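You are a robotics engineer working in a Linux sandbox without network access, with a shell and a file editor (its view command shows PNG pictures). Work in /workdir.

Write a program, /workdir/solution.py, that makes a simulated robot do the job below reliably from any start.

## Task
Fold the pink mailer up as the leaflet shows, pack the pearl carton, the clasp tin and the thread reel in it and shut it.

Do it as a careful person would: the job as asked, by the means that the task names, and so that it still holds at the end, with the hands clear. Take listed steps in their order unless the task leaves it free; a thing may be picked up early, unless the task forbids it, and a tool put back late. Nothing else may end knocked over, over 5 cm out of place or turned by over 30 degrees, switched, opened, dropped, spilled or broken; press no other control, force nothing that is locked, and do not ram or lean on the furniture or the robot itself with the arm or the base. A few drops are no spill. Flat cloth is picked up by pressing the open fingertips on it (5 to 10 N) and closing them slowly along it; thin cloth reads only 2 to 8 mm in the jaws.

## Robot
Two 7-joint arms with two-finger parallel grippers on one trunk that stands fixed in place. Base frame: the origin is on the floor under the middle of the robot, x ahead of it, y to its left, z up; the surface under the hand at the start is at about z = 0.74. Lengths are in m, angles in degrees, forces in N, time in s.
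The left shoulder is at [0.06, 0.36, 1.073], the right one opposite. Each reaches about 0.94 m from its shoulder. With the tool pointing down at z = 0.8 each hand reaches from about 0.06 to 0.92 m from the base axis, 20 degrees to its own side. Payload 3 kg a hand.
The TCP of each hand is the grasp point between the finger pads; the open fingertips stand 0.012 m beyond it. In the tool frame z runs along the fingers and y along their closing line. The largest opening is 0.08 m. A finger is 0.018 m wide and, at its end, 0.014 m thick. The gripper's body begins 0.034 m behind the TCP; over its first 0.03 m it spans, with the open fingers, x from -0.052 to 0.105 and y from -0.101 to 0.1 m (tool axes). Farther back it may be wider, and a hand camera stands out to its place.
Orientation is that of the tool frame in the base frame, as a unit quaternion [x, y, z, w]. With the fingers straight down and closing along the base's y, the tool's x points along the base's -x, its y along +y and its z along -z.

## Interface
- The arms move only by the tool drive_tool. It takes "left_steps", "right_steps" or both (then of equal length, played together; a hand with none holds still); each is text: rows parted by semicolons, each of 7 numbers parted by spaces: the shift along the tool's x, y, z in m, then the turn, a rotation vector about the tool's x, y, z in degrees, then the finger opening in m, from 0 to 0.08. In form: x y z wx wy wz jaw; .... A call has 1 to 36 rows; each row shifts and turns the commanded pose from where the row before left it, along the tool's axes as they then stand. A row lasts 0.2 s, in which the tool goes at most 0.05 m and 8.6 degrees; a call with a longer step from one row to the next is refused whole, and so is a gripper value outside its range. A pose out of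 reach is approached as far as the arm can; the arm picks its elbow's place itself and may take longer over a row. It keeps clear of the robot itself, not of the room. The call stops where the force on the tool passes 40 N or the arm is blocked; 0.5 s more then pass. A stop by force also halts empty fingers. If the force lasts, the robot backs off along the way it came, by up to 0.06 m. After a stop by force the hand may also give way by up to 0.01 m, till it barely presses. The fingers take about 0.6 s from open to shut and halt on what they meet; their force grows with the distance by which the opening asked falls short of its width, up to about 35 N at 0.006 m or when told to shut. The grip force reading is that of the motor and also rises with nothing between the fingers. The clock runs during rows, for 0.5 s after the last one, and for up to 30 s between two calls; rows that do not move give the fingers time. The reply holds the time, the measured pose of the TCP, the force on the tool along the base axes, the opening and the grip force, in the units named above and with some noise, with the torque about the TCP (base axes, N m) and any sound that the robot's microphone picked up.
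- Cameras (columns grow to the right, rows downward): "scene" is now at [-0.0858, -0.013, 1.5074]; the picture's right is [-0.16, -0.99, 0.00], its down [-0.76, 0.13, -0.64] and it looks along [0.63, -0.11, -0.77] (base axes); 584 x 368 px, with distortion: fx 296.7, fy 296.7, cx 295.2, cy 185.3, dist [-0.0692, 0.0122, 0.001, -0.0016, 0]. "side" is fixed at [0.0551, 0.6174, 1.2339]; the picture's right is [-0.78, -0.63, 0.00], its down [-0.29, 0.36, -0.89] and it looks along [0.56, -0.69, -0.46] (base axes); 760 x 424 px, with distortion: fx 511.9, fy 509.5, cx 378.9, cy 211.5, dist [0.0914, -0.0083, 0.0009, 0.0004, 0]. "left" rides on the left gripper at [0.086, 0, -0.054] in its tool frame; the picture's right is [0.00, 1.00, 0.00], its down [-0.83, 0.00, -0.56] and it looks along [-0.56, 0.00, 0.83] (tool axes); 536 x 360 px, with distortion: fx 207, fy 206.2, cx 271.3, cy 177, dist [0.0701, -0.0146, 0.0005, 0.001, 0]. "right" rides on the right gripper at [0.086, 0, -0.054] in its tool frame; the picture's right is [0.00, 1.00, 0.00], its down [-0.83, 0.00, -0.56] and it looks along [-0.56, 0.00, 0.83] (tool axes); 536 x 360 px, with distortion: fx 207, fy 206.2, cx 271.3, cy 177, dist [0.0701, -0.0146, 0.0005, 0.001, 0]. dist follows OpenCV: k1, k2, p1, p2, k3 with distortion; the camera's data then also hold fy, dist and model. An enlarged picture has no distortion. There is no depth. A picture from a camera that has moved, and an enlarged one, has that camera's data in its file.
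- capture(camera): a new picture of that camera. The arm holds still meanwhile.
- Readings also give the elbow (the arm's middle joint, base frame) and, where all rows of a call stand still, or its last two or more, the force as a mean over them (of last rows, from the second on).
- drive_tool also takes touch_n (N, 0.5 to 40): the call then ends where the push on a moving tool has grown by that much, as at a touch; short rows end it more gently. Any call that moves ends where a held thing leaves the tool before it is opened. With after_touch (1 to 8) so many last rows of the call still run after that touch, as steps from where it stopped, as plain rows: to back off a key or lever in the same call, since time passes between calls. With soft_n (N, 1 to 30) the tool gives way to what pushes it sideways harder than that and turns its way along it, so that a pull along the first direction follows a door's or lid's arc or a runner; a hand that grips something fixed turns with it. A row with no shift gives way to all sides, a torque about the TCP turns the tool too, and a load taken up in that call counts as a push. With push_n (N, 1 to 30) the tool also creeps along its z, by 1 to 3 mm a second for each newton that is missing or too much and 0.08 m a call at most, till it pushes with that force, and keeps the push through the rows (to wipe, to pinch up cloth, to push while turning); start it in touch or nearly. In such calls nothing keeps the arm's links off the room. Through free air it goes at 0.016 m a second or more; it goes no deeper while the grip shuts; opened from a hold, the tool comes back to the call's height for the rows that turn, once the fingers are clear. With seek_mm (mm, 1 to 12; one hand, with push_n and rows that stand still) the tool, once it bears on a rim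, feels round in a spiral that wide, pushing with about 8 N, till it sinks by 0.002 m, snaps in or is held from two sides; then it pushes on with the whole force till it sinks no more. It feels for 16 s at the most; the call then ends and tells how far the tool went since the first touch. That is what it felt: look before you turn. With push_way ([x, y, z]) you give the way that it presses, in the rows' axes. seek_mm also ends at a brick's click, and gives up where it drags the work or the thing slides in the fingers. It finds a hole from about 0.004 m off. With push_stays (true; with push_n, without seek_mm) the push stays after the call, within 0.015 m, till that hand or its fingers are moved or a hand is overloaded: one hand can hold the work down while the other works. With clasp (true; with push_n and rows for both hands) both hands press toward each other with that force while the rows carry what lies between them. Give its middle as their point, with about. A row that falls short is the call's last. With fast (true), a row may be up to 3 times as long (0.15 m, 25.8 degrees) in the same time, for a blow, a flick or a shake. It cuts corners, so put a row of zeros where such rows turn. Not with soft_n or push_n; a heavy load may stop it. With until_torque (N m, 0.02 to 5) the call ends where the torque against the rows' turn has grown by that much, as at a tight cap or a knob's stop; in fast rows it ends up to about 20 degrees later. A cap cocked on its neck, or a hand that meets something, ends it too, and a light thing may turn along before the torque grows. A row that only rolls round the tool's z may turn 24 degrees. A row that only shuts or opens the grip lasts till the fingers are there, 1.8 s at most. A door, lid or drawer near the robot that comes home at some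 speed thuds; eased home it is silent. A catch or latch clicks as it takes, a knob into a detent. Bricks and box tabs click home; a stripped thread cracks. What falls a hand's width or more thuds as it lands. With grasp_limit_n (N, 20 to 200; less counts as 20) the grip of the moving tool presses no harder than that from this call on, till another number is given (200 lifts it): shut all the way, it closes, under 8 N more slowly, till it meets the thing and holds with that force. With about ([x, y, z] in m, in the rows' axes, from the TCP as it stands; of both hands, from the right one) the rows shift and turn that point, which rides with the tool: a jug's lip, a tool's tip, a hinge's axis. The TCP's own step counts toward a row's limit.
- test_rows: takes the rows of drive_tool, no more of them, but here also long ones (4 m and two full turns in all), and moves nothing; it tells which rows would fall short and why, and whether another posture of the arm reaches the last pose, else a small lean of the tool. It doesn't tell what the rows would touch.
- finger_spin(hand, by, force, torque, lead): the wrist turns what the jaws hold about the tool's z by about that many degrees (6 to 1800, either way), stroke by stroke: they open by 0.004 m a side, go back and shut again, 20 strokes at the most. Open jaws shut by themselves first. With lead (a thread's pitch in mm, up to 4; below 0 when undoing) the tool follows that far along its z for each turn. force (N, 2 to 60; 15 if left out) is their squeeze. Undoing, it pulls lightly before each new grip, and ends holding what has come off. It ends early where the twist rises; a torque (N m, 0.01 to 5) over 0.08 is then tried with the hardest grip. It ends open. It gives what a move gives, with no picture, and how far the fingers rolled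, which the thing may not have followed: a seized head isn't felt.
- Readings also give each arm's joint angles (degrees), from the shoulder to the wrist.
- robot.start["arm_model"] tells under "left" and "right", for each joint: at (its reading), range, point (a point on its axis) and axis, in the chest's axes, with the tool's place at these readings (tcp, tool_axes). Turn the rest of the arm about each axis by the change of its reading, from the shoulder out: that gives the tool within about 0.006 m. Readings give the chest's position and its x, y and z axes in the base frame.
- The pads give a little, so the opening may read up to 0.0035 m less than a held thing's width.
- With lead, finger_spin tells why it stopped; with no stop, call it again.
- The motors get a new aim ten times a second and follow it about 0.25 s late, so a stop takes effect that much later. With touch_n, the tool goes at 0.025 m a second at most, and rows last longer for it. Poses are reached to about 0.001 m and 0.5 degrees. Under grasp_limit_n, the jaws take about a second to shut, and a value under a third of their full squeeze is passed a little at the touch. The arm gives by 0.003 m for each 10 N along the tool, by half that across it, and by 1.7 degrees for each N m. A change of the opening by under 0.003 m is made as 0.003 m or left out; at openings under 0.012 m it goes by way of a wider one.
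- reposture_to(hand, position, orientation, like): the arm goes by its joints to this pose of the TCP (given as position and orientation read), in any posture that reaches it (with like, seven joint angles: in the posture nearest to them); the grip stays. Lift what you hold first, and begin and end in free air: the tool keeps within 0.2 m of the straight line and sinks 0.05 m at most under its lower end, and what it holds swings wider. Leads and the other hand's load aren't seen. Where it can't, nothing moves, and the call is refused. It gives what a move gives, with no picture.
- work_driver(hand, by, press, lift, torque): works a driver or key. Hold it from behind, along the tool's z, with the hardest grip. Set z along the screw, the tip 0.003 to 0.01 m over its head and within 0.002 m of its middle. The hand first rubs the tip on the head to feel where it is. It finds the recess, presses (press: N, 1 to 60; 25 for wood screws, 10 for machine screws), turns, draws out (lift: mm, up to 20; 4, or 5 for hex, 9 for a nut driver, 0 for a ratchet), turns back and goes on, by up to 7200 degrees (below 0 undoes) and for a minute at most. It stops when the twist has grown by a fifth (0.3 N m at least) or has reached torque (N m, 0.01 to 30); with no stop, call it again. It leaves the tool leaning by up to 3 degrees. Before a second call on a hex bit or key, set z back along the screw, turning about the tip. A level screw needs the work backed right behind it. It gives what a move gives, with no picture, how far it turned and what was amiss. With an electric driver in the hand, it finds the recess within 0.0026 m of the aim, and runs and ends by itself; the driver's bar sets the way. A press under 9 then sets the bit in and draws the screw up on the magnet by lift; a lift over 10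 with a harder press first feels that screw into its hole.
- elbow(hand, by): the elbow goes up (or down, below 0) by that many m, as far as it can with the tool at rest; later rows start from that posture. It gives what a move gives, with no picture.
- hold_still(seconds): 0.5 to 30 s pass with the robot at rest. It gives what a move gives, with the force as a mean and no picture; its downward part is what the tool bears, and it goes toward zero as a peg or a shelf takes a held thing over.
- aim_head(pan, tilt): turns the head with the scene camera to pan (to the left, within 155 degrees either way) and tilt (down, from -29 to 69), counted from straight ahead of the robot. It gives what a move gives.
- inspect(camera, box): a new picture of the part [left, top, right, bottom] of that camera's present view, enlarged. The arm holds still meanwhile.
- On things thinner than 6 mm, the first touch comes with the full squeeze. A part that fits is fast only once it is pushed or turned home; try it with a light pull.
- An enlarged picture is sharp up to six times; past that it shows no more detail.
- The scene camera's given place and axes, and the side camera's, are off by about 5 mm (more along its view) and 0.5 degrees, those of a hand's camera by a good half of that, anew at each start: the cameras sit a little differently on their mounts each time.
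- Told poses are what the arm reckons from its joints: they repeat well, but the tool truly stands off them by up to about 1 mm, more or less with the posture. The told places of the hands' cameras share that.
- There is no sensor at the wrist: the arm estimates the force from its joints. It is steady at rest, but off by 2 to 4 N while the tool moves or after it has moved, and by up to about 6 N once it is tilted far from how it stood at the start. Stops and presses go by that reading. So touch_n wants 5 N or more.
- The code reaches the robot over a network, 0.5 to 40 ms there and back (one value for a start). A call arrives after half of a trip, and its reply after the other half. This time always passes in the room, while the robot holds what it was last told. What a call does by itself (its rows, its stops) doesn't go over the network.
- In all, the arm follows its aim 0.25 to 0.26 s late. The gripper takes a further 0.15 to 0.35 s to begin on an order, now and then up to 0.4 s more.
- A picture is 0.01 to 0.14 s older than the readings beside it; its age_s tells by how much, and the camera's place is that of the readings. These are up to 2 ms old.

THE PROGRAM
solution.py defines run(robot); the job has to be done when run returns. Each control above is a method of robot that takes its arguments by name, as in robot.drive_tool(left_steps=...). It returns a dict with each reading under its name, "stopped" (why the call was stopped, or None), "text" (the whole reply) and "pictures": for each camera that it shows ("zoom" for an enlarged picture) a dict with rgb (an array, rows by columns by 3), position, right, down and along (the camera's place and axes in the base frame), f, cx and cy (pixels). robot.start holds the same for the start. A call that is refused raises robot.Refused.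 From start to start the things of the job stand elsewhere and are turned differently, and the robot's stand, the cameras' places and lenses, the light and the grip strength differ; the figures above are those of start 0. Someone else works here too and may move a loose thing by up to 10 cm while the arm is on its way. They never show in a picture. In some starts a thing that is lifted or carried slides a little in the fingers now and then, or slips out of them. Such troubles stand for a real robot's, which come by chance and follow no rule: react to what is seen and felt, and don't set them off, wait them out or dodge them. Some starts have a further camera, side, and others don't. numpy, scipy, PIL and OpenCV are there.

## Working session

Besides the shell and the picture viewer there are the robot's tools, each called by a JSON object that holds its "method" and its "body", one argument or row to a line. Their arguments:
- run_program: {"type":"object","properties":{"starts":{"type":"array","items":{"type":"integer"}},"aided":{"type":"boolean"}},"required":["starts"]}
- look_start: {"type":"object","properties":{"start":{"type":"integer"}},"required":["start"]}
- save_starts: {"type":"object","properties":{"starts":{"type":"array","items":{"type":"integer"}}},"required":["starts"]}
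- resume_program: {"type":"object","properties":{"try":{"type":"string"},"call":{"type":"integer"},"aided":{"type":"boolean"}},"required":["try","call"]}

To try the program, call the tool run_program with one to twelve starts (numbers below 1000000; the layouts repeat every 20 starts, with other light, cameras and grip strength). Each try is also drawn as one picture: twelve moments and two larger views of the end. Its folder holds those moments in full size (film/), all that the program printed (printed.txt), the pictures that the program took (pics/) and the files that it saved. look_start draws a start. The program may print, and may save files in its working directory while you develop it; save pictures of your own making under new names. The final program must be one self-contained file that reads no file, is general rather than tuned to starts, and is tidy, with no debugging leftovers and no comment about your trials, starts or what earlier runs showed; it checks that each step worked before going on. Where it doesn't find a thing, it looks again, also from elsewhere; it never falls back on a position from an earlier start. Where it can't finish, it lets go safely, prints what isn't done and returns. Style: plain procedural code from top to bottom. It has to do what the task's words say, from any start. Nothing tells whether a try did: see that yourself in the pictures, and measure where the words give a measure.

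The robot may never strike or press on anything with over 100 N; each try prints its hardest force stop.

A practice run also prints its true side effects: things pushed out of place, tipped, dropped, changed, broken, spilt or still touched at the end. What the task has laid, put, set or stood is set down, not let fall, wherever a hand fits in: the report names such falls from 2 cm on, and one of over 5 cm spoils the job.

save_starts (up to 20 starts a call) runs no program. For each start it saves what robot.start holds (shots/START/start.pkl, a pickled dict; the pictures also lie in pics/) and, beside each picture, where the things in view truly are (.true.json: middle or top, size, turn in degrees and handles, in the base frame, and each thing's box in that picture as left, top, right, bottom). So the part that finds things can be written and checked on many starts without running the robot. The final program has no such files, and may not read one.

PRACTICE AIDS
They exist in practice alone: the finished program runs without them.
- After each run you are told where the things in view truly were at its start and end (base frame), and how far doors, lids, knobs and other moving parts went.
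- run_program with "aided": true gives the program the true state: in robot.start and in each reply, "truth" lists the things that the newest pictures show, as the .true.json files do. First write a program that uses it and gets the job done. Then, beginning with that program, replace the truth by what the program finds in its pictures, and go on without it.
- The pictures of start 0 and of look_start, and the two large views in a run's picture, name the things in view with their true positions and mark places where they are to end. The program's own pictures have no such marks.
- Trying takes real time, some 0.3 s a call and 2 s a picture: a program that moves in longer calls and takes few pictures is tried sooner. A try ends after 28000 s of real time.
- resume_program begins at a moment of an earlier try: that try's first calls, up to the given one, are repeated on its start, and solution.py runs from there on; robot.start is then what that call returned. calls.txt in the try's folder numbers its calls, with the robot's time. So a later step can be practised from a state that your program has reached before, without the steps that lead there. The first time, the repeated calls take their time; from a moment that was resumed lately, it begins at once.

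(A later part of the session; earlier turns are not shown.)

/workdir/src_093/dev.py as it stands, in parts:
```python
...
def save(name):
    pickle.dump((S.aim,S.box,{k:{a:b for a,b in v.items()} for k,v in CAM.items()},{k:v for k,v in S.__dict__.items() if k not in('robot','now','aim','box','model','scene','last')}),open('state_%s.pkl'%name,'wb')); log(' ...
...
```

{"method": "run_program", "body": {
  "starts": [60,61,62,63,66,67,70,72,73,75]
}}

```text
start 60: the program ran to its end; ended at 907 s after 366 calls; force stops 0; side effects: none; picture: runs/094_start60/film.png
truly, at the start (base frame, m): pink mailer middle [0.509, 0.07, 0.741], turned -86.0 degrees; pearl carton middle [0.628, -0.228, 0.759], turned -80.0 degrees; pink mailer inside top [0.513, 0.07, 0.743], turned -86.0 degrees; clasp tin middle [0.549, -0.242, 0.758], turned -84.0 degrees; thread reel middle [0.469, -0.242, 0.758], turned -84.0 degrees; pink mailer left back ear middle [0.586, 0.184, 0.741], turned to 0.0 degrees (shut 90.0, open 0.0); pink mailer back wall middle [0.595, 0.075, 0.741], turned to -0.0 degrees (shut 90.0, open 0.0); pink mailer left outer wall middle [0.501, 0.189, 0.741], turned to -0.0 degrees (shut 90.0, open 0.0); pink mailer left wall top middle [0.499, 0.224, 0.741], turned to 0.0 degrees (shut 90.0, open 0.0); pink mailer left lid wing middle [0.672, 0.181, 0.741], turned to 0.0 degrees (shut 90.0, open 0.0); pink mailer left inner wall middle [0.496, 0.258, 0.741], turned to 0.0 degrees (shut 90.0, open 0.0); pink mailer lid middle [0.678, 0.081, 0.741], turned to -0.0 degrees (shut 90.0, open 0.0); beige project board middle [0.549, -0.237, 0.745], turned -84.0 degrees; pink mailer left front ear middle [0.418, 0.172, 0.741], turned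 to -0.0 degrees (shut 90.0, open 0.0); pink mailer front wall middle [0.424, 0.064, 0.741], turned to 0.0 degrees (shut 90.0, open 0.0); pink mailer right back ear middle [0.601, -0.033, 0.741], turned to 0.0 degrees (shut 90.0, open 0.0)
truly, at the end (base frame, m): pink mailer middle [0.492, 0.208, 0.741], turned -89.0 degrees; pearl carton middle [0.493, 0.236, 0.752], turned -180.0 degrees; pink mailer inside top [0.496, 0.208, 0.743], turned -89.0 degrees; clasp tin middle [0.495, 0.18, 0.751], turned -38.0 degrees; thread reel middle [0.491, 0.236, 0.769], turned -38.0 degrees; beige project board middle [0.55, -0.237, 0.745], turned -84.0 degrees; pink mailer right wall top middle [0.494, 0.122, 0.805], turned to 89.4 degrees (shut 90.0, open 0.0); pink mailer left wall top middle [0.491, 0.293, 0.804], turned to 90.7 degrees (shut 90.0, open 0.0); pink mailer right outer wall middle [0.494, 0.119, 0.773], turned to 89.6 degrees (shut 90.0, open 0.0); pink mailer left outer wall middle [0.491, 0.296, 0.773], turned to 89.6 degrees (shut 90.0, open 0.0); pink mailer right front ear middle [0.463, 0.122, 0.772], turned to 89.5 degrees (shut 90.0, open 0.0); pink mailer right back ear middle [0.523, 0.123, 0.771], turned to 89.5 degrees (shut 90.0, open 0.0); pink mailer right inner wall middle [0.494, 0.126, 0.774], turned to 90.0 degrees (shut 90.0, open 0.0); pink mailer left back ear middle [0.52, 0.293, 0.771], turned to 89.5 degrees (shut 90.0, open 0.0); pink mailer right lid wing middle [0.495, 0.134, 0.779], turned to 97.9 degrees (shut 90.0, open 0.0); pink mailer left inner wall middle [0.491, 0.289, 0.773], turned to 88.7 degrees (shut 90.0, open 0.0)
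truly, parts that move: pink mailer left back ear turns from 90 (shut) to 0 (open) degrees: 0 at the start, -1.2 to 135.2 on the way, 89.5 at the end; pink mailer back wall turns from 90 (shut) to 0 (open) degrees: -0 at the start, -0 to 136.6 on the way, 91 at the end; pink mailer left outer wall turns from 90 (shut) to 0 (open) degrees: -0 at the start, -0 to 90.4 on the way, 89.6 at the end; pink mailer left wall top turns from 90 (shut) to 0 (open) degrees: 0 at the start, 0 to 99.1 on the way, 90.7 at the end; pink mailer left lid wing turns from 90 (shut) to 0 (open) degrees: 0 at the start, -0.2 to 163.2 on the way, 96.2 at the end; pink mailer left inner wall turns from 90 (shut) to 0 (open) degrees: 0 at the start, 0 to 100.8 on the way, 88.7 at the end; pink mailer lid turns from 90 (shut) to 0 (open) degrees: -0 at the start, -5.6 to 91.5 on the way, 91.5 at the end; pink mailer left front ear turns from 90 (shut) to 0 (open) degrees: -0 at the start, -0 to 142.7 on the way, 89.5 at the end
The mailer is folded up, packed and shut.

start 61: the program ran to its end; ended at 925 s after 385 calls; force stops 0; side effects: none; picture: runs/094_start61/film.png
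truly, at the start (base frame, m): pink mailer middle [0.502, 0.123, 0.741], turned -52.0 degrees; pearl carton middle [0.445, -0.362, 0.759], turned -175.0 degrees; pink mailer inside top [0.505, 0.125, 0.743], turned -52.0 degrees; clasp tin middle [0.438, -0.282, 0.758], turned -179.0 degrees; thread reel middle [0.446, -0.202, 0.758], turned -179.0 degrees; beige project board middle [0.443, -0.282, 0.745], turned -179.0 degrees; pink mailer front wall middle [0.435, 0.07, 0.741], turned to 0.0 degrees (shut 90.0, open 0.0); pink mailer left front ear middle [0.369, 0.156, 0.741], turned to -0.0 degrees (shut 90.0, open 0.0); pink mailer right front ear middle [0.504, -0.015, 0.741], turned to -0.0 degrees (shut 90.0, open 0.0); pink mailer left outer wall middle [0.428, 0.217, 0.741], turned to -0.0 degrees (shut 90.0, open 0.0); teal t-shirt middle [0.706, -0.462, 0.776], its own corners (two of the hem, then the upper outer ends) [[0.71, -0.541, 0.745], [0.702, -0.469, 0.745], [0.804, -0.413, 0.745], [0.629, -0.517, 0.745]], the middle of its top edge [0.729, -0.378, 0.749], 20% lying open; pink mailer right outer wall middle [0.577, 0.029, 0.741], turned to -0.0 degrees (shut 90.0, open 0.0); pink mailer left wall top middle [0.406, 0.244, 0.741], turned to 0.0 degrees (shut 90.0, open 0.0); white basket middle [0.715, -0.465, 0.782], turned 0.0 degrees; pink mailer right wall top middle [0.598, 0.001, 0.741], turned to 0.0 degrees (shut 90.0, open 0.0); pink mailer back wall middle [0.569, 0.176, 0.741], turned to -0.0 degrees (shut 90.0, open 0.0)
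truly, at the end (base frame, m): pink mailer middle [0.494, 0.206, 0.741], turned -89.0 degrees; pearl carton middle [0.494, 0.234, 0.752], turned -178.0 degrees; pink mailer inside top [0.498, 0.207, 0.743], turned -89.0 degrees; clasp tin middle [0.496, 0.179, 0.751], turned -133.0 degrees; thread reel middle [0.492, 0.235, 0.769], turned -132.0 degrees; beige project board middle [0.444, -0.282, 0.745], turned -179.0 degrees; pink mailer right wall top middle [0.496, 0.121, 0.805], turned to 89.5 degrees (shut 90.0, open 0.0); pink mailer left wall top middle [0.492, 0.292, 0.805], turned to 90.1 degrees (shut 90.0, open 0.0); pink mailer right outer wall middle [0.496, 0.118, 0.773], turned to 89.6 degrees (shut 90.0, open 0.0); pink mailer right front ear middle [0.465, 0.121, 0.772], turned to 89.5 degrees (shut 90.0, open 0.0); pink mailer right back ear middle [0.525, 0.122, 0.771], turned to 89.5 degrees (shut 90.0, open 0.0); pink mailer right inner wall middle [0.496, 0.125, 0.774], turned to 89.8 degrees (shut 90.0, open 0.0); pink mailer left outer wall middle [0.492, 0.295, 0.773], turned to 89.6 degrees (shut 90.0, open 0.0); pink mailer right lid wing middle [0.497, 0.131, 0.779], turned to 93.0 degrees (shut 90.0, open 0.0); pink mailer left back ear middle [0.522, 0.292, 0.771], turned to 89.5 degrees (shut 90.0, open 0.0); pink mailer left inner wall middle [0.492, 0.288, 0.774], turned to 89.2 degrees (shut 90.0, open 0.0)
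truly, parts that move: pink mailer front wall turns from 90 (shut) to 0 (open) degrees: 0 at the start, 0 to 128.5 on the way, 89.3 at the end; pink mailer left front ear turns from 90 (shut) to 0 (open) degrees: -0 at the start, -0 to 140.4 on the way, 89.5 at the end; pink mailer right front ear turns from 90 (shut) to 0 (open) degrees: -0 at the start, -0 to 150.3 on the way, 89.5 at the end; pink mailer left outer wall turns from 90 (shut) to 0 (open) degrees: -0 at the start, -0 to 90.4 on the way, 89.6 at the end; pink mailer right outer wall turns from 90 (shut) to 0 (open) degrees: -0 at the start, -0.2 to 90.4 on the way, 89.6 at the end; pink mailer left wall top turns from 90 (shut) to 0 (open) degrees: 0 at the start, 0 to 99.2 on the way, 90.1 at the end; pink mailer right wall top turns from 90 (shut) to 0 (open) degrees: 0 at the start, -0.1 to 98.7 on the way, 89.5 at the end; pink mailer back wall turns from 90 (shut) to 0 (open) degrees: -0 at the start, -0 to 136.6 on the way, 91 at the end
The mailer is folded up, packed and shut.

start 62: the program ran to its end; ended at 932 s after 386 calls; force stops 0; side effects: none; picture: runs/094_start62/film.png
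truly, at the start (base frame, m): pink mailer middle [0.602, 0.192, 0.741], turned -71.0 degrees; pearl carton middle [0.641, -0.178, 0.759], turned -83.0 degrees; pink mailer inside top [0.606, 0.194, 0.743], turned -71.0 degrees; clasp tin middle [0.561, -0.187, 0.758], turned -87.0 degrees; thread reel middle [0.481, -0.183, 0.758], turned -87.0 degrees; pink mailer back wall middle [0.683, 0.221, 0.741], turned to -0.0 degrees (shut 90.0, open 0.0); pink mailer left back ear middle [0.646, 0.323, 0.741], turned to 0.0 degrees (shut 90.0, open 0.0); pink mailer left outer wall middle [0.562, 0.306, 0.741], turned to -0.0 degrees (shut 90.0, open 0.0); pink mailer left wall top middle [0.551, 0.338, 0.741], turned to 0.0 degrees (shut 90.0, open 0.0); pink mailer front wall middle [0.522, 0.164, 0.741], turned to 0.0 degrees (shut 90.0, open 0.0); pink mailer left front ear middle [0.487, 0.267, 0.741], turned to -0.0 degrees (shut 90.0, open 0.0); pink mailer lid middle [0.762, 0.249, 0.741], turned to -0.0 degrees (shut 90.0, open 0.0); pink mailer left lid wing middle [0.729, 0.343, 0.741], turned to 0.0 degrees (shut 90.0, open 0.0); pink mailer right back ear middle [0.718, 0.118, 0.741], turned to 0.0 degrees (shut 90.0, open 0.0); pink mailer left inner wall middle [0.539, 0.371, 0.741], turned to 0.0 degrees (shut 90.0, open 0.0); pink mailer right outer wall middle [0.642, 0.079, 0.741], turned to -0.0 degrees (shut 90.0, open 0.0)
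truly, at the end (base frame, m): pink mailer middle [0.535, 0.199, 0.741], turned -91.0 degrees; pearl carton middle [0.536, 0.228, 0.752], turned 180.0 degrees; pink mailer inside top [0.539, 0.199, 0.743], turned -91.0 degrees; clasp tin middle [0.537, 0.173, 0.751], turned -42.0 degrees; thread reel middle [0.534, 0.228, 0.769], turned -43.0 degrees; beige project board middle [0.562, -0.182, 0.745], turned -87.0 degrees; pink mailer right wall top middle [0.533, 0.114, 0.805], turned to 87.5 degrees (shut 90.0, open 0.0); pink mailer right outer wall middle [0.533, 0.111, 0.773], turned to 89.6 degrees (shut 90.0, open 0.0); pink mailer right front ear middle [0.503, 0.115, 0.772], turned to 89.5 degrees (shut 90.0, open 0.0); pink mailer left wall top middle [0.536, 0.284, 0.805], turned to 89.3 degrees (shut 90.0, open 0.0); pink mailer right inner wall middle [0.533, 0.118, 0.774], turned to 91.9 degrees (shut 90.0, open 0.0); pink mailer right back ear middle [0.563, 0.114, 0.771], turned to 89.5 degrees (shut 90.0, open 0.0); pink mailer right lid wing middle [0.535, 0.126, 0.779], turned to 98.6 degrees (shut 90.0, open 0.0); pink mailer left outer wall middle [0.536, 0.288, 0.773], turned to 89.6 degrees (shut 90.0, open 0.0); pink mailer left front ear middle [0.506, 0.285, 0.772], turned to 89.5 degrees (shut 90.0, open 0.0); pink mailer left inner wall middle [0.536, 0.281, 0.774], turned to 90.1 degrees (shut 90.0, open 0.0)
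truly, parts that move: pink mailer back wall turns from 90 (shut) to 0 (open) degrees: -0 at the start, -0.7 to 136.6 on the way, 91 at the end; pink mailer left back ear turns from 90 (shut) to 0 (open) degrees: 0 at the start, -1.2 to 138.9 on the way, 89.5 at the end; pink mailer left outer wall turns from 90 (shut) to 0 (open) degrees: -0 at the start, -0 to 90.4 on the way, 89.6 at the end; pink mailer left wall top turns from 90 (shut) to 0 (open) degrees: 0 at the start, 0 to 99.2 on the way, 89.3 at the end; pink mailer front wall turns from 90 (shut) to 0 (open) degrees: 0 at the start, 0 to 128.9 on the way, 89.4 at the end; pink mailer left front ear turns from 90 (shut) to 0 (open) degrees: -0 at the start, -0 to 142.6 on the way, 89.5 at the end; pink mailer lid turns from 90 (shut) to 0 (open) degrees: -0 at the start, -6.4 to 91.5 on the way, 91.5 at the end; pink mailer left lid wing turns from 90 (shut) to 0 (open) degrees: 0 at the start, -0.2 to 164.7 on the way, 95.9 at the end
The mailer is folded up, packed and shut.

start 63: the program ran to its end; ended at 920 s after 374 calls; force stops 0; side effects: none; picture: runs/094_start63/film.png
truly, at the start (base frame, m): pink mailer middle [0.428, 0.09, 0.741], turned -133.0 degrees; pearl carton middle [0.561, -0.243, 0.759], turned -95.0 degrees; pink mailer inside top [0.431, 0.087, 0.743], turned -133.0 degrees; clasp tin middle [0.481, -0.235, 0.758], turned -99.0 degrees; thread reel middle [0.404, -0.213, 0.758], turned -99.0 degrees; pink mailer back wall middle [0.49, 0.031, 0.741], turned to -0.0 degrees (shut 90.0, open 0.0); pink mailer left back ear middle [0.563, 0.112, 0.741], turned to 0.0 degrees (shut 90.0, open 0.0); pink mailer left outer wall middle [0.51,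 0.177, 0.741], turned to -0.0 degrees (shut 90.0, open 0.0); beige project board middle [0.482, -0.23, 0.745], turned -99.0 degrees; pink mailer front wall middle [0.365, 0.148, 0.741], turned to 0.0 degrees (shut 90.0, open 0.0); pink mailer lid middle [0.551, -0.026, 0.741], turned to -0.0 degrees (shut 90.0, open 0.0); pink mailer left wall top middle [0.533, 0.203, 0.741], turned to 0.0 degrees (shut 90.0, open 0.0); pink mailer right back ear middle [0.415, -0.047, 0.741], turned to 0.0 degrees (shut 90.0, open 0.0); pink mailer left lid wing middle [0.62, 0.047, 0.741], turned to 0.0 degrees (shut 90.0, open 0.0); pink mailer left front ear middle [0.44, 0.227, 0.741], turned to -0.0 degrees (shut 90.0, open 0.0); pink mailer right outer wall middle [0.346, 0.002, 0.741], turned to -0.0 degrees (shut 90.0, open 0.0)
truly, at the end (base frame, m): pink mailer middle [0.494, 0.198, 0.741], turned -91.0 degrees; pearl carton middle [0.494, 0.228, 0.752], turned 178.0 degrees; pink mailer inside top [0.498, 0.198, 0.743], turned -91.0 degrees; clasp tin middle [0.495, 0.173, 0.751], turned -54.0 degrees; thread reel middle [0.492, 0.227, 0.769], turned -56.0 degrees; beige project board middle [0.482, -0.23, 0.745], turned -99.0 degrees; pink mailer right wall top middle [0.493, 0.112, 0.805], turned to 87.6 degrees (shut 90.0, open 0.0); pink mailer right outer wall middle [0.493, 0.109, 0.773], turned to 89.6 degrees (shut 90.0, open 0.0); pink mailer right back ear middle [0.522, 0.112, 0.771], turned to 89.5 degrees (shut 90.0, open 0.0); pink mailer right inner wall middle [0.493, 0.116, 0.774], turned to 91.8 degrees (shut 90.0, open 0.0); pink mailer right front ear middle [0.462, 0.113, 0.772], turned to 89.5 degrees (shut 90.0, open 0.0); pink mailer right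 lid wing middle [0.494, 0.123, 0.779], turned to 96.4 degrees (shut 90.0, open 0.0); pink mailer left wall top middle [0.495, 0.283, 0.804], turned to 90.5 degrees (shut 90.0, open 0.0); teal t-shirt middle [0.706, -0.462, 0.776], its own corners (two of the hem, then the upper outer ends) [[0.71, -0.541, 0.745], [0.702, -0.469, 0.745], [0.804, -0.412, 0.745], [0.629, -0.516, 0.745]], the middle of its top edge [0.729, -0.378, 0.749], 20% lying open; pink mailer left outer wall middle [0.495, 0.286, 0.773], turned to 89.6 degrees (shut 90.0, open 0.0); pink mailer left front ear middle [0.464, 0.283, 0.772], turned to 89.5 degrees (shut 90.0, open 0.0)
truly, parts that move: pink mailer back wall turns from 90 (shut) to 0 (open) degrees: -0 at the start, -0 to 136.2 on the way, 91 at the end; pink mailer left back ear turns from 90 (shut) to 0 (open) degrees: 0 at the start, -1.3 to 140.7 on the way, 89.5 at the end; pink mailer left outer wall turns from 90 (shut) to 0 (open) degrees: -0 at the start, -0 to 90.4 on the way, 89.6 at the end; pink mailer front wall turns from 90 (shut) to 0 (open) degrees: 0 at the start, 0 to 129.1 on the way, 89.4 at the end; pink mailer lid turns from 90 (shut) to 0 (open) degrees: -0 at the start, -5.4 to 91.5 on the way, 91.5 at the end; pink mailer left wall top turns from 90 (shut) to 0 (open) degrees: 0 at the start, -0.1 to 99.5 on the way, 90.5 at the end; pink mailer right back ear turns from 90 (shut) to 0 (open) degrees: 0 at the start, -2.4 to 128 on the way, 89.5 at the end; pink mailer left lid wing turns from 90 (shut) to 0 (open) degrees: 0 at the start, -0.2 to 162.9 on the way, 97.2 at the end
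Pressing the tabs in: the inner wall does not stand upright
The mailer is folded up, packed and shut.

start 66: the program ran to its end; ended at 929 s after 380 calls; force stops 0; side effects: none; picture: runs/094_start66/film.png
truly, at the start (base frame, m): pink mailer middle [0.508, 0.197, 0.741], turned -117.0 degrees; pearl carton middle [0.659, -0.17, 0.759], turned -82.0 degrees; pink mailer inside top [0.511, 0.195, 0.743], turned -117.0 degrees; clasp tin middle [0.58, -0.18, 0.758], turned -86.0 degrees; thread reel middle [0.499, -0.177, 0.758], turned -86.0 degrees; beige project board middle [0.579, -0.175, 0.745], turned -86.0 degrees; pink mailer left back ear middle [0.632, 0.257, 0.741], turned to 0.0 degrees (shut 90.0, open 0.0); pink mailer left lid wing middle [0.704, 0.211, 0.741], turned to 0.0 degrees (shut 90.0, open 0.0); pink mailer back wall middle [0.584, 0.159, 0.741], turned to -0.0 degrees (shut 90.0, open 0.0); pink mailer lid middle [0.659, 0.121, 0.741], turned to -0.0 degrees (shut 90.0, open 0.0); pink mailer left outer wall middle [0.562, 0.305, 0.741], turned to -0.0 degrees (shut 90.0, open 0.0); pink mailer left wall top middle [0.577, 0.336, 0.741], turned to 0.0 degrees (shut 90.0, open 0.0); pink mailer left inner wall middle [0.592, 0.366, 0.741], turned to 0.0 degrees (shut 90.0, open 0.0); mailer leaflet middle [0.887, 0.153, 0.873], turned -99.0 degrees; pink mailer tuck flap middle [0.731, 0.085, 0.741], turned to -0.0 degrees (shut 90.0, open 0.0); pink mailer right lid wing middle [0.615, 0.032, 0.741], turned to 0.0 degrees (shut 90.0, open 0.0)
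truly, at the end (base frame, m): pink mailer middle [0.494, 0.199, 0.741], turned -90.0 degrees; pearl carton middle [0.493, 0.226, 0.752], turned -180.0 degrees; pink mailer inside top [0.498, 0.199, 0.743], turned -90.0 degrees; clasp tin middle [0.495, 0.173, 0.751], turned -42.0 degrees; thread reel middle [0.49, 0.227, 0.769], turned -41.0 degrees; beige project board middle [0.58, -0.175, 0.745], turned -86.0 degrees; pink mailer right wall top middle [0.494, 0.114, 0.805], turned to 87.9 degrees (shut 90.0, open 0.0); teal t-shirt middle [0.706, -0.412, 0.776], its own corners (two of the hem, then the upper outer ends) [[0.71, -0.491, 0.745], [0.702, -0.419, 0.745], [0.804, -0.362, 0.745], [0.629, -0.466, 0.745]], the middle of its top edge [0.729, -0.328, 0.749], 20% lying open; pink mailer right outer wall middle [0.494, 0.11, 0.773], turned to 89.6 degrees (shut 90.0, open 0.0); white basket middle [0.715, -0.415, 0.782], turned 0.0 degrees; pink mailer right back ear middle [0.524, 0.114, 0.771], turned to 89.5 degrees (shut 90.0, open 0.0); pink mailer left wall top middle [0.494, 0.284, 0.805], turned to 89.9 degrees (shut 90.0, open 0.0); pink mailer right front ear middle [0.463, 0.114, 0.772], turned to 89.5 degrees (shut 90.0, open 0.0); pink mailer right inner wall middle [0.494, 0.117, 0.774], turned to 91.4 degrees (shut 90.0, open 0.0); pink mailer right lid wing middle [0.495, 0.124, 0.779], turned to 95.7 degrees (shut 90.0, open 0.0); pink mailer left outer wall middle [0.494, 0.287, 0.773], turned to 89.6 degrees (shut 90.0, open 0.0)
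truly, parts that move: pink mailer left back ear turns from 90 (shut) to 0 (open) degrees: 0 at the start, -1.2 to 135.8 on the way, 89.5 at the end; pink mailer left lid wing turns from 90 (shut) to 0 (open) degrees: 0 at the start, -0.3 to 165 on the way, 98.6 at the end; pink mailer back wall turns from 90 (shut) to 0 (open) degrees: -0 at the start, -0 to 136.6 on the way, 91 at the end; pink mailer lid turns from 90 (shut) to 0 (open) degrees: -0 at the start, -6.3 to 91.5 on the way, 91.5 at the end; pink mailer left outer wall turns from 90 (shut) to 0 (open) degrees: -0 at the start, -0 to 90.4 on the way, 89.6 at the end; pink mailer left wall top turns from 90 (shut) to 0 (open) degrees: 0 at the start, 0 to 98.6 on the way, 89.9 at the end; pink mailer left inner wall turns from 90 (shut) to 0 (open) degrees: 0 at the start, 0 to 106.5 on the way, 89.4 at the end; pink mailer tuck flap turns from 90 (shut) to 0 (open) degrees: -0 at the start, -0 to 115.3 on the way, 88.1 at the end
Pressing the tabs in: the inner wall does not stand upright
Pressing the tabs in: the inner wall does not stand upright
Pressing the tabs in: the inner wall does not stand upright
The mailer is folded up, packed and shut.

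start 67: the program ran to its end; ended at 908 s after 372 calls; force stops 0; side effects: none; picture: runs/094_start67/film.png
truly, at the start (base frame, m): pink mailer middle [0.457, 0.122, 0.741], turned -69.0 degrees; pearl carton middle [0.375, -0.188, 0.759], turned 93.0 degrees; pink mailer inside top [0.461, 0.124, 0.743], turned -69.0 degrees; clasp tin middle [0.456, -0.185, 0.758], turned 89.0 degrees; thread reel middle [0.535, -0.195, 0.758], turned 89.0 degrees; pink mailer left back ear middle [0.498, 0.254, 0.741], turned to 0.0 degrees (shut 90.0, open 0.0); pink mailer left lid wing middle [0.581, 0.276, 0.741], turned to 0.0 degrees (shut 90.0, open 0.0); pink mailer back wall middle [0.537, 0.152, 0.741], turned to -0.0 degrees (shut 90.0, open 0.0); pink mailer lid middle [0.616, 0.182, 0.741], turned to -0.0 degrees (shut 90.0, open 0.0); pink mailer left outer wall middle [0.415, 0.235, 0.741], turned to -0.0 degrees (shut 90.0, open 0.0); pink mailer left wall top middle [0.403, 0.267, 0.741], turned to 0.0 degrees (shut 90.0, open 0.0); pink mailer left inner wall middle [0.39, 0.299, 0.741], turned to 0.0 degrees (shut 90.0, open 0.0); pink mailer tuck flap middle [0.691, 0.21, 0.741], turned to -0.0 degrees (shut 90.0, open 0.0); pink mailer left front ear middle [0.34, 0.194, 0.741], turned to -0.0 degrees (shut 90.0, open 0.0); pink mailer right back ear middle [0.574, 0.05, 0.741], turned to 0.0 degrees (shut 90.0, open 0.0); beige project board middle [0.455, -0.19, 0.745], turned 89.0 degrees
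truly, at the end (base frame, m): pink mailer middle [0.487, 0.206, 0.741], turned -90.0 degrees; pearl carton middle [0.484, 0.235, 0.752], turned 0.0 degrees; pink mailer inside top [0.491, 0.206, 0.743], turned -90.0 degrees; clasp tin middle [0.486, 0.18, 0.751], turned 134.0 degrees; thread reel middle [0.486, 0.236, 0.769], turned 134.0 degrees; beige project board middle [0.456, -0.189, 0.745], turned 89.0 degrees; teal t-shirt middle [0.706, -0.412, 0.776], its own corners (two of the hem, then the upper outer ends) [[0.71, -0.491, 0.745], [0.702, -0.419, 0.745], [0.804, -0.362, 0.745], [0.629, -0.466, 0.745]], the middle of its top edge [0.729, -0.328, 0.749], 20% lying open; pink mailer right wall top middle [0.488, 0.121, 0.805], turned to 88.3 degrees (shut 90.0, open 0.0); pink mailer left wall top middle [0.487, 0.292, 0.804], turned to 91.1 degrees (shut 90.0, open 0.0); white basket middle [0.715, -0.415, 0.782], turned 0.0 degrees; pink mailer right outer wall middle [0.488, 0.118, 0.773], turned to 89.6 degrees (shut 90.0, open 0.0); pink mailer right back ear middle [0.517, 0.121, 0.771], turned to 89.5 degrees (shut 90.0, open 0.0); pink mailer left outer wall middle [0.487, 0.295, 0.773], turned to 89.6 degrees (shut 90.0, open 0.0); pink mailer right inner wall middle [0.488, 0.125, 0.774], turned to 91.0 degrees (shut 90.0, open 0.0); pink mailer right front ear middle [0.457, 0.121, 0.772], turned to 89.5 degrees (shut 90.0, open 0.0); pink mailer right lid wing middle [0.489, 0.132, 0.779], turned to 97.4 degrees (shut 90.0, open 0.0)
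truly, parts that move: pink mailer left back ear turns from 90 (shut) to 0 (open) degrees: 0 at the start, -1.2 to 139.3 on the way, 89.5 at the end; pink mailer left lid wing turns from 90 (shut) to 0 (open) degrees: 0 at the start, -0.2 to 164 on the way, 98 at the end; pink mailer back wall turns from 90 (shut) to 0 (open) degrees: -0 at the start, -0 to 136.7 on the way, 91 at the end; pink mailer lid turns from 90 (shut) to 0 (open) degrees: -0 at the start, -6.3 to 91.5 on the way, 91.5 at the end; pink mailer left outer wall turns from 90 (shut) to 0 (open) degrees: -0 at the start, -0 to 90.4 on the way, 89.6 at the end; pink mailer left wall top turns from 90 (shut) to 0 (open) degrees: 0 at the start, 0 to 98.6 on the way, 91.1 at the end; pink mailer left inner wall turns from 90 (shut) to 0 (open) degrees: 0 at the start, 0 to 101.7 on the way, 88.3 at the end; pink mailer tuck flap turns from 90 (shut) to 0 (open) degrees: -0 at the start, -0 to 115.6 on the way, 88.1 at the end
The mailer is folded up, packed and shut.

start 70: the program ran to its end; ended at 963 s after 398 calls; force stops 0; side effects: none; picture: runs/094_start70/film.png
truly, at the start (base frame, m): pink mailer middle [0.584, 0.208, 0.741], turned 10.0 degrees; pearl carton middle [0.577, -0.194, 0.759], turned 140.0 degrees; pink mailer inside top [0.583, 0.212, 0.743], turned 10.0 degrees; clasp tin middle [0.629, -0.133, 0.758], turned 136.0 degrees; thread reel middle [0.691, -0.081, 0.758], turned 136.0 degrees; pink mailer left back ear middle [0.462, 0.272, 0.741], turned to 0.0 degrees (shut 90.0, open 0.0); pink mailer left lid wing middle [0.456, 0.358, 0.741], turned to 0.0 degrees (shut 90.0, open 0.0); pink mailer left outer wall middle [0.466, 0.187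, 0.741], turned to -0.0 degrees (shut 90.0, open 0.0); pink mailer back wall middle [0.569, 0.292, 0.741], turned to -0.0 degrees (shut 90.0, open 0.0); pink mailer left wall top middle [0.431, 0.181, 0.741], turned to -0.0 degrees (shut 90.0, open 0.0); pink mailer lid middle [0.554, 0.375, 0.741], turned to -0.0 degrees (shut 90.0, open 0.0); pink mailer left inner wall middle [0.398, 0.175, 0.741], turned to -0.0 degrees (shut 90.0, open 0.0); beige project board middle [0.632, -0.136, 0.745], turned 136.0 degrees; pink mailer tuck flap middle [0.541, 0.454, 0.741], turned to -0.0 degrees (shut 90.0, open 0.0); pink mailer left front ear middle [0.491, 0.106, 0.741], turned to -0.0 degrees (shut 90.0, open 0.0); pink mailer front wall middle [0.599, 0.124, 0.741], turned to 0.0 degrees (shut 90.0, open 0.0)
truly, at the end (base frame, m): pink mailer middle [0.53, 0.201, 0.741], turned -89.0 degrees; pearl carton middle [0.53, 0.23, 0.752], turned 180.0 degrees; pink mailer inside top [0.534, 0.201, 0.743], turned -89.0 degrees; clasp tin middle [0.53, 0.174, 0.751], turned -177.0 degrees; thread reel middle [0.531, 0.23, 0.769], turned -178.0 degrees; beige project board middle [0.634, -0.136, 0.745], turned 136.0 degrees; pink mailer right wall top middle [0.532, 0.115, 0.805], turned to 89.3 degrees (shut 90.0, open 0.0); pink mailer right outer wall middle [0.532, 0.112, 0.773], turned to 89.6 degrees (shut 90.0, open 0.0); pink mailer right front ear middle [0.501, 0.115, 0.772], turned to 89.5 degrees (shut 90.0, open 0.0); pink mailer left wall top middle [0.529, 0.286, 0.805], turned to 90.0 degrees (shut 90.0, open 0.0); pink mailer right inner wall middle [0.532, 0.119, 0.774], turned to 90.1 degrees (shut 90.0, open 0.0); pink mailer right back ear middle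 [0.561, 0.116, 0.771], turned to 89.5 degrees (shut 90.0, open 0.0); pink mailer right lid wing middle [0.533, 0.127, 0.779], turned to 98.3 degrees (shut 90.0, open 0.0); pink mailer left outer wall middle [0.529, 0.289, 0.773], turned to 89.6 degrees (shut 90.0, open 0.0); pink mailer left front ear middle [0.499, 0.285, 0.772], turned to 89.5 degrees (shut 90.0, open 0.0); pink mailer left inner wall middle [0.529, 0.282, 0.774], turned to 89.3 degrees (shut 90.0, open 0.0)
truly, parts that move: pink mailer left back ear turns from 90 (shut) to 0 (open) degrees: 0 at the start, -1.2 to 139.1 on the way, 89.5 at the end; pink mailer left lid wing turns from 90 (shut) to 0 (open) degrees: 0 at the start, -0.2 to 164.2 on the way, 98 at the end; pink mailer left outer wall turns from 90 (shut) to 0 (open) degrees: -0 at the start, -0 to 90.4 on the way, 89.6 at the end; pink mailer back wall turns from 90 (shut) to 0 (open) degrees: -0 at the start, -0.5 to 136.6 on the way, 91 at the end; pink mailer left wall top turns from 90 (shut) to 0 (open) degrees: -0 at the start, -0.1 to 98.9 on the way, 90 at the end; pink mailer lid turns from 90 (shut) to 0 (open) degrees: -0 at the start, -6.1 to 91.5 on the way, 91.5 at the end; pink mailer left inner wall turns from 90 (shut) to 0 (open) degrees: -0 at the start, -0 to 105.8 on the way, 89.3 at the end; pink mailer tuck flap turns from 90 (shut) to 0 (open) degrees: -0 at the start, -0 to 115.4 on the way, 88.1 at the end
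Pressing the tabs in: the inner wall does not stand upright
Pressing the tabs in: the inner wall does not stand upright
The mailer is folded up, packed and shut.

start 72: the program ran to its end; ended at 978 s after 411 calls; force stops 0; side effects: none; picture: runs/094_start72/film.png
truly, at the start (base frame, m): pink mailer middle [0.635, 0.114, 0.741], turned 7.0 degrees; pearl carton middle [0.714, -0.202, 0.759], turned -84.0 degrees; pink mailer inside top [0.635, 0.118, 0.743], turned 7.0 degrees; clasp tin middle [0.634, -0.21, 0.758], turned -88.0 degrees; thread reel middle [0.554, -0.204, 0.758], turned -88.0 degrees; beige project board middle [0.634, -0.205, 0.745], turned -88.0 degrees; pink mailer left front ear middle [0.537, 0.017, 0.741], turned to -0.0 degrees (shut 90.0, open 0.0); pink mailer left back ear middle [0.517, 0.184, 0.741], turned to 0.0 degrees (shut 90.0, open 0.0); pink mailer back wall middle [0.625, 0.199, 0.741], turned to -0.0 degrees (shut 90.0, open 0.0); pink mailer left outer wall middle [0.516, 0.1, 0.741], turned to -0.0 degrees (shut 90.0, open 0.0); pink mailer left lid wing middle [0.515, 0.27, 0.741], turned to 0.0 degrees (shut 90.0, open 0.0); pink mailer left wall top middle [0.481, 0.095, 0.741], turned to 0.0 degrees (shut 90.0, open 0.0); pink mailer lid middle [0.615, 0.282, 0.741], turned to -0.0 degrees (shut 90.0, open 0.0); pink mailer left inner wall middle [0.447, 0.091, 0.741], turned to 0.0 degrees (shut 90.0, open 0.0); pink mailer front wall middle [0.645, 0.029, 0.741], turned to 0.0 degrees (shut 90.0, open 0.0); pink mailer right back ear middle [0.733, 0.211, 0.741], turned to 0.0 degrees (shut 90.0, open 0.0)
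truly, at the end (base frame, m): pink mailer middle [0.531, 0.203, 0.741], turned -90.0 degrees; pearl carton middle [0.528, 0.231, 0.752], turned -179.0 degrees; pink mailer inside top [0.535, 0.204, 0.743], turned -90.0 degrees; clasp tin middle [0.531, 0.177, 0.751], turned -43.0 degrees; thread reel middle [0.528, 0.232, 0.769], turned -42.0 degrees; beige project board middle [0.634, -0.205, 0.745], turned -88.0 degrees; pink mailer right wall top middle [0.531, 0.118, 0.805], turned to 87.9 degrees (shut 90.0, open 0.0); pink mailer left wall top middle [0.53, 0.289, 0.804], turned to 90.8 degrees (shut 90.0, open 0.0); pink mailer right outer wall middle [0.531, 0.115, 0.773], turned to 89.6 degrees (shut 90.0, open 0.0); pink mailer right front ear middle [0.501, 0.118, 0.772], turned to 89.5 degrees (shut 90.0, open 0.0); pink mailer right inner wall middle [0.531, 0.122, 0.774], turned to 91.4 degrees (shut 90.0, open 0.0); pink mailer right back ear middle [0.561, 0.119, 0.771], turned to 89.5 degrees (shut 90.0, open 0.0); pink mailer right lid wing middle [0.532, 0.13, 0.779], turned to 98.0 degrees (shut 90.0, open 0.0); pink mailer left outer wall middle [0.53, 0.292, 0.773], turned to 89.6 degrees (shut 90.0, open 0.0); pink mailer left front ear middle [0.5, 0.288, 0.772], turned to 89.5 degrees (shut 90.0, open 0.0); pink mailer left inner wall middle [0.53, 0.285, 0.773], turned to 88.5 degrees (shut 90.0, open 0.0)
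truly, parts that move: pink mailer left front ear turns from 90 (shut) to 0 (open) degrees: -0 at the start, -0 to 141.1 on the way, 89.5 at the end; pink mailer left back ear turns from 90 (shut) to 0 (open) degrees: 0 at the start, -1.3 to 137.4 on the way, 89.5 at the end; pink mailer back wall turns from 90 (shut) to 0 (open) degrees: -0 at the start, -0.5 to 135.9 on the way, 91 at the end; pink mailer left outer wall turns from 90 (shut) to 0 (open) degrees: -0 at the start, -0 to 90.4 on the way, 89.6 at the end; pink mailer left lid wing turns from 90 (shut) to 0 (open) degrees: 0 at the start, -0.1 to 162.6 on the way, 93.9 at the end; pink mailer left wall top turns from 90 (shut) to 0 (open) degrees: 0 at the start, 0 to 98.4 on the way, 90.8 at the end; pink mailer lid turns from 90 (shut) to 0 (open) degrees: -0 at the start, -6.3 to 91.5 on the way, 91.5 at the end; pink mailer left inner wall turns from 90 (shut) to 0 (open) degrees: 0 at the start, 0 to 98.9 on the way, 88.5 at the end
The mailer is folded up, packed and shut.

start 73: the program ran to its end; ended at 970 s after 392 calls; force stops 0; side effects: none; picture: runs/094_start73/film.png
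truly, at the start (base frame, m): pink mailer middle [0.44, 0.034, 0.741], turned -141.0 degrees; pearl carton middle [0.345, -0.266, 0.759], turned 13.0 degrees; pink mailer inside top [0.443, 0.031, 0.743], turned -141.0 degrees; clasp tin middle [0.363, -0.344, 0.758], turned 9.0 degrees; thread reel middle [0.367, -0.425, 0.758], turned 9.0 degrees; pink mailer back wall middle [0.494, -0.032, 0.741], turned to -0.0 degrees (shut 90.0, open 0.0); pink mailer left back ear middle [0.577, 0.038, 0.741], turned to 0.0 degrees (shut 90.0, open 0.0); pink mailer lid middle [0.548, -0.097, 0.741], turned to -0.0 degrees (shut 90.0, open 0.0); pink mailer left lid wing middle [0.625, -0.033, 0.741], turned to 0.0 degrees (shut 90.0, open 0.0); pink mailer left outer wall middle [0.533, 0.11, 0.741], turned to -0.0 degrees (shut 90.0, open 0.0); pink mailer left wall top middle [0.56, 0.132, 0.741], turned to 0.0 degrees (shut 90.0, open 0.0); pink mailer right back ear middle [0.41, -0.1, 0.741], turned to 0.0 degrees (shut 90.0, open 0.0); pink mailer tuck flap middle [0.599, -0.159, 0.741], turned to -0.0 degrees (shut 90.0, open 0.0); pink mailer right lid wing middle [0.47, -0.161, 0.741], turned to 0.0 degrees (shut 90.0, open 0.0); pink mailer left inner wall middle [0.586, 0.154, 0.741], turned to 0.0 degrees (shut 90.0, open 0.0); pink mailer front wall middle [0.386, 0.1, 0.741], turned to 0.0 degrees (shut 90.0, open 0.0)
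truly, at the end (base frame, m): pink mailer middle [0.493, 0.194, 0.741], turned -89.0 degrees; pearl carton middle [0.494, 0.23, 0.752], turned 0.0 degrees; pink mailer inside top [0.497, 0.194, 0.743], turned -89.0 degrees; clasp tin middle [0.494, 0.169, 0.751], turned 55.0 degrees; thread reel middle [0.49, 0.222, 0.769], turned 55.0 degrees; beige project board middle [0.358, -0.345, 0.745], turned 9.0 degrees; pink mailer right wall top middle [0.494, 0.109, 0.805], turned to 87.7 degrees (shut 90.0, open 0.0); pink mailer right outer wall middle [0.494, 0.106, 0.773], turned to 89.6 degrees (shut 90.0, open 0.0); pink mailer right front ear middle [0.463, 0.109, 0.772], turned to 89.5 degrees (shut 90.0, open 0.0); pink mailer right back ear middle [0.523, 0.11, 0.771], turned to 89.5 degrees (shut 90.0, open 0.0); pink mailer right inner wall middle [0.494, 0.113, 0.774], turned to 91.6 degrees (shut 90.0, open 0.0); pink mailer right lid wing middle [0.495, 0.119, 0.779], turned to 95.0 degrees (shut 90.0, open 0.0); pink mailer left wall top middle [0.491, 0.28, 0.805], turned to 89.7 degrees (shut 90.0, open 0.0); pink mailer left outer wall middle [0.491, 0.283, 0.773], turned to 89.6 degrees (shut 90.0, open 0.0); pink mailer left back ear middle [0.521, 0.28, 0.771], turned to 89.5 degrees (shut 90.0, open 0.0); pink mailer left front ear middle [0.461, 0.279, 0.772], turned to 89.5 degrees (shut 90.0, open 0.0)
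truly, parts that move: pink mailer back wall turns from 90 (shut) to 0 (open) degrees: -0 at the start, -0 to 136.6 on the way, 91 at the end; pink mailer left back ear turns from 90 (shut) to 0 (open) degrees: 0 at the start, -1.2 to 140.7 on the way, 89.5 at the end; pink mailer lid turns from 90 (shut) to 0 (open) degrees: -0 at the start, -6.6 to 91.5 on the way, 91.5 at the end; pink mailer left lid wing turns from 90 (shut) to 0 (open) degrees: 0 at the start, 0 to 163.1 on the way, 95.1 at the end; pink mailer left outer wall turns from 90 (shut) to 0 (open) degrees: -0 at the start, -0 to 90.4 on the way, 89.6 at the end; pink mailer left wall top turns from 90 (shut) to 0 (open) degrees: 0 at the start, 0 to 99.4 on the way, 89.7 at the end; pink mailer right back ear turns from 90 (shut) to 0 (open) degrees: 0 at the start, -2.8 to 131.3 on the way, 89.5 at the end; pink mailer tuck flap turns from 90 (shut) to 0 (open) degrees: -0 at the start, -0 to 116.8 on the way, 88.1 at the end
Pressing the tabs in: the inner wall does not stand upright
The mailer is folded up, packed and shut.

start 75: the program ran to its end; ended at 958 s after 396 calls; force stops 0; side effects: none; picture: runs/094_start75/film.png
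truly, at the start (base frame, m): pink mailer middle [0.457, 0.225, 0.741], turned 8.0 degrees; pearl carton middle [0.488, -0.178, 0.759], turned 138.0 degrees; pink mailer inside top [0.456, 0.229, 0.743], turned 8.0 degrees; clasp tin middle [0.542, -0.118, 0.758], turned 134.0 degrees; thread reel middle [0.605, -0.069, 0.758], turned 134.0 degrees; pink mailer right back ear middle [0.552, 0.324, 0.741], turned to 0.0 degrees (shut 90.0, open 0.0); pink mailer right outer wall middle [0.575, 0.242, 0.741], turned to -0.0 degrees (shut 90.0, open 0.0); beige project board middle [0.545, -0.122, 0.745], turned 134.0 degrees; pink mailer right wall top middle [0.61, 0.248, 0.741], turned to 0.0 degrees (shut 90.0, open 0.0); pink mailer right inner wall middle [0.644, 0.253, 0.741], turned to 0.0 degrees (shut 90.0, open 0.0); pink mailer right lid wing middle [0.531, 0.407, 0.741], turned to 0.0 degrees (shut 90.0, open 0.0); pink mailer back wall middle [0.444, 0.31, 0.741], turned to -0.0 degrees (shut 90.0, open 0.0); pink mailer right front ear middle [0.576, 0.158, 0.741], turned to -0.0 degrees (shut 90.0, open 0.0); pink mailer lid middle [0.432, 0.393, 0.741], turned to -0.0 degrees (shut 90.0, open 0.0); pink mailer front wall middle [0.469, 0.141, 0.741], turned to 0.0 degrees (shut 90.0, open 0.0); teal t-shirt middle [0.656, -0.412, 0.776], its own corners (two of the hem, then the upper outer ends) [[0.66, -0.491, 0.745], [0.652, -0.419, 0.745], [0.754, -0.362, 0.745], [0.579, -0.466, 0.745]], the middle of its top edge [0.679, -0.328, 0.749], 20% lying open
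truly, at the end (base frame, m): pink mailer middle [0.491, 0.257, 0.741], turned -89.0 degrees; pearl carton middle [0.492, 0.286, 0.752], turned 180.0 degrees; pink mailer inside top [0.495, 0.257, 0.743], turned -89.0 degrees; clasp tin middle [0.491, 0.231, 0.751], turned -179.0 degrees; thread reel middle [0.489, 0.287, 0.769], turned -179.0 degrees; beige project board middle [0.546, -0.122, 0.745], turned 134.0 degrees; pink mailer left wall top middle [0.489, 0.342, 0.805], turned to 89.4 degrees (shut 90.0, open 0.0); teal t-shirt middle [0.656, -0.412, 0.776], its own corners (two of the hem, then the upper outer ends) [[0.66, -0.491, 0.745], [0.652, -0.419, 0.745], [0.754, -0.362, 0.745], [0.579, -0.466, 0.745]], the middle of its top edge [0.679, -0.328, 0.749], 20% lying open; pink mailer left outer wall middle [0.489, 0.346, 0.773], turned to 89.6 degrees (shut 90.0, open 0.0); white basket middle [0.665, -0.415, 0.782], turned 0.0 degrees; pink mailer left back ear middle [0.519, 0.343, 0.771], turned to 89.5 degrees (shut 90.0, open 0.0); pink mailer left inner wall middle [0.489, 0.338, 0.774], turned to 89.9 degrees (shut 90.0, open 0.0); pink mailer left front ear middle [0.459, 0.342, 0.772], turned to 89.5 degrees (shut 90.0, open 0.0); pink mailer left lid wing middle [0.491, 0.332, 0.779], turned to 95.8 degrees (shut 90.0, open 0.0); pink mailer lid middle [0.491, 0.257, 0.802], turned to 91.5 degrees (shut 90.0, open 0.0); pink mailer right wall top middle [0.492, 0.172, 0.805], turned to 88.5 degrees (shut 90.0, open 0.0)
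truly, parts that move: pink mailer right back ear turns from 90 (shut) to 0 (open) degrees: 0 at the start, -2.5 to 132 on the way, 89.5 at the end; pink mailer right outer wall turns from 90 (shut) to 0 (open) degrees: -0 at the start, -0.1 to 90.5 on the way, 89.6 at the end; pink mailer right wall top turns from 90 (shut) to 0 (open) degrees: 0 at the start, -0.1 to 98.4 on the way, 88.5 at the end; pink mailer right inner wall turns from 90 (shut) to 0 (open) degrees: 0 at the start, 0 to 108.4 on the way, 90.8 at the end; pink mailer right lid wing turns from 90 (shut) to 0 (open) degrees: 0 at the start, -22.1 to 161.3 on the way, 95.8 at the end; pink mailer back wall turns from 90 (shut) to 0 (open) degrees: -0 at the start, -0 to 136.3 on the way, 91 at the end; pink mailer right front ear turns from 90 (shut) to 0 (open) degrees: -0 at the start, -0 to 153.1 on the way, 89.5 at the end; pink mailer lid turns from 90 (shut) to 0 (open) degrees: -0 at the start, -6 to 91.5 on the way, 91.5 at the end
Pressing the tabs in: the inner wall does not stand upright
Pressing the tabs in: the inner wall does not stand upright
The mailer is folded up, packed and shut.
```

```bash
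cd /workdir && cp solution.py final_094.py && cp -r src src_094 && python3 - <<'EOF'
from PIL import Image, ImageDraw
import glob
S=[60,61,62,63,66,67,70,72,73,75]
W=Image.new('RGB',(1300,4*200),'white')
for i,s in enumerate(S):
    z=sorted(glob.glob(f'runs/094_start{s}/pics/*_zoom.png'))
    for j,f in enumerate((z[-2],z[-1])):
        im=Image.open(f).convert('RGB'); w,h=im.size
        im=im.crop((w*0.28,h*0.18,w*0.72,h*0.82)).resize((260,200)); ImageDraw.Draw(im).text((3,3),str(s),fill='blue')
        W.paste(im,(260*(i%5),400*(i//5)+200*j))
W.save('pics/a.png')
EOF
```

```text
(no output)
```

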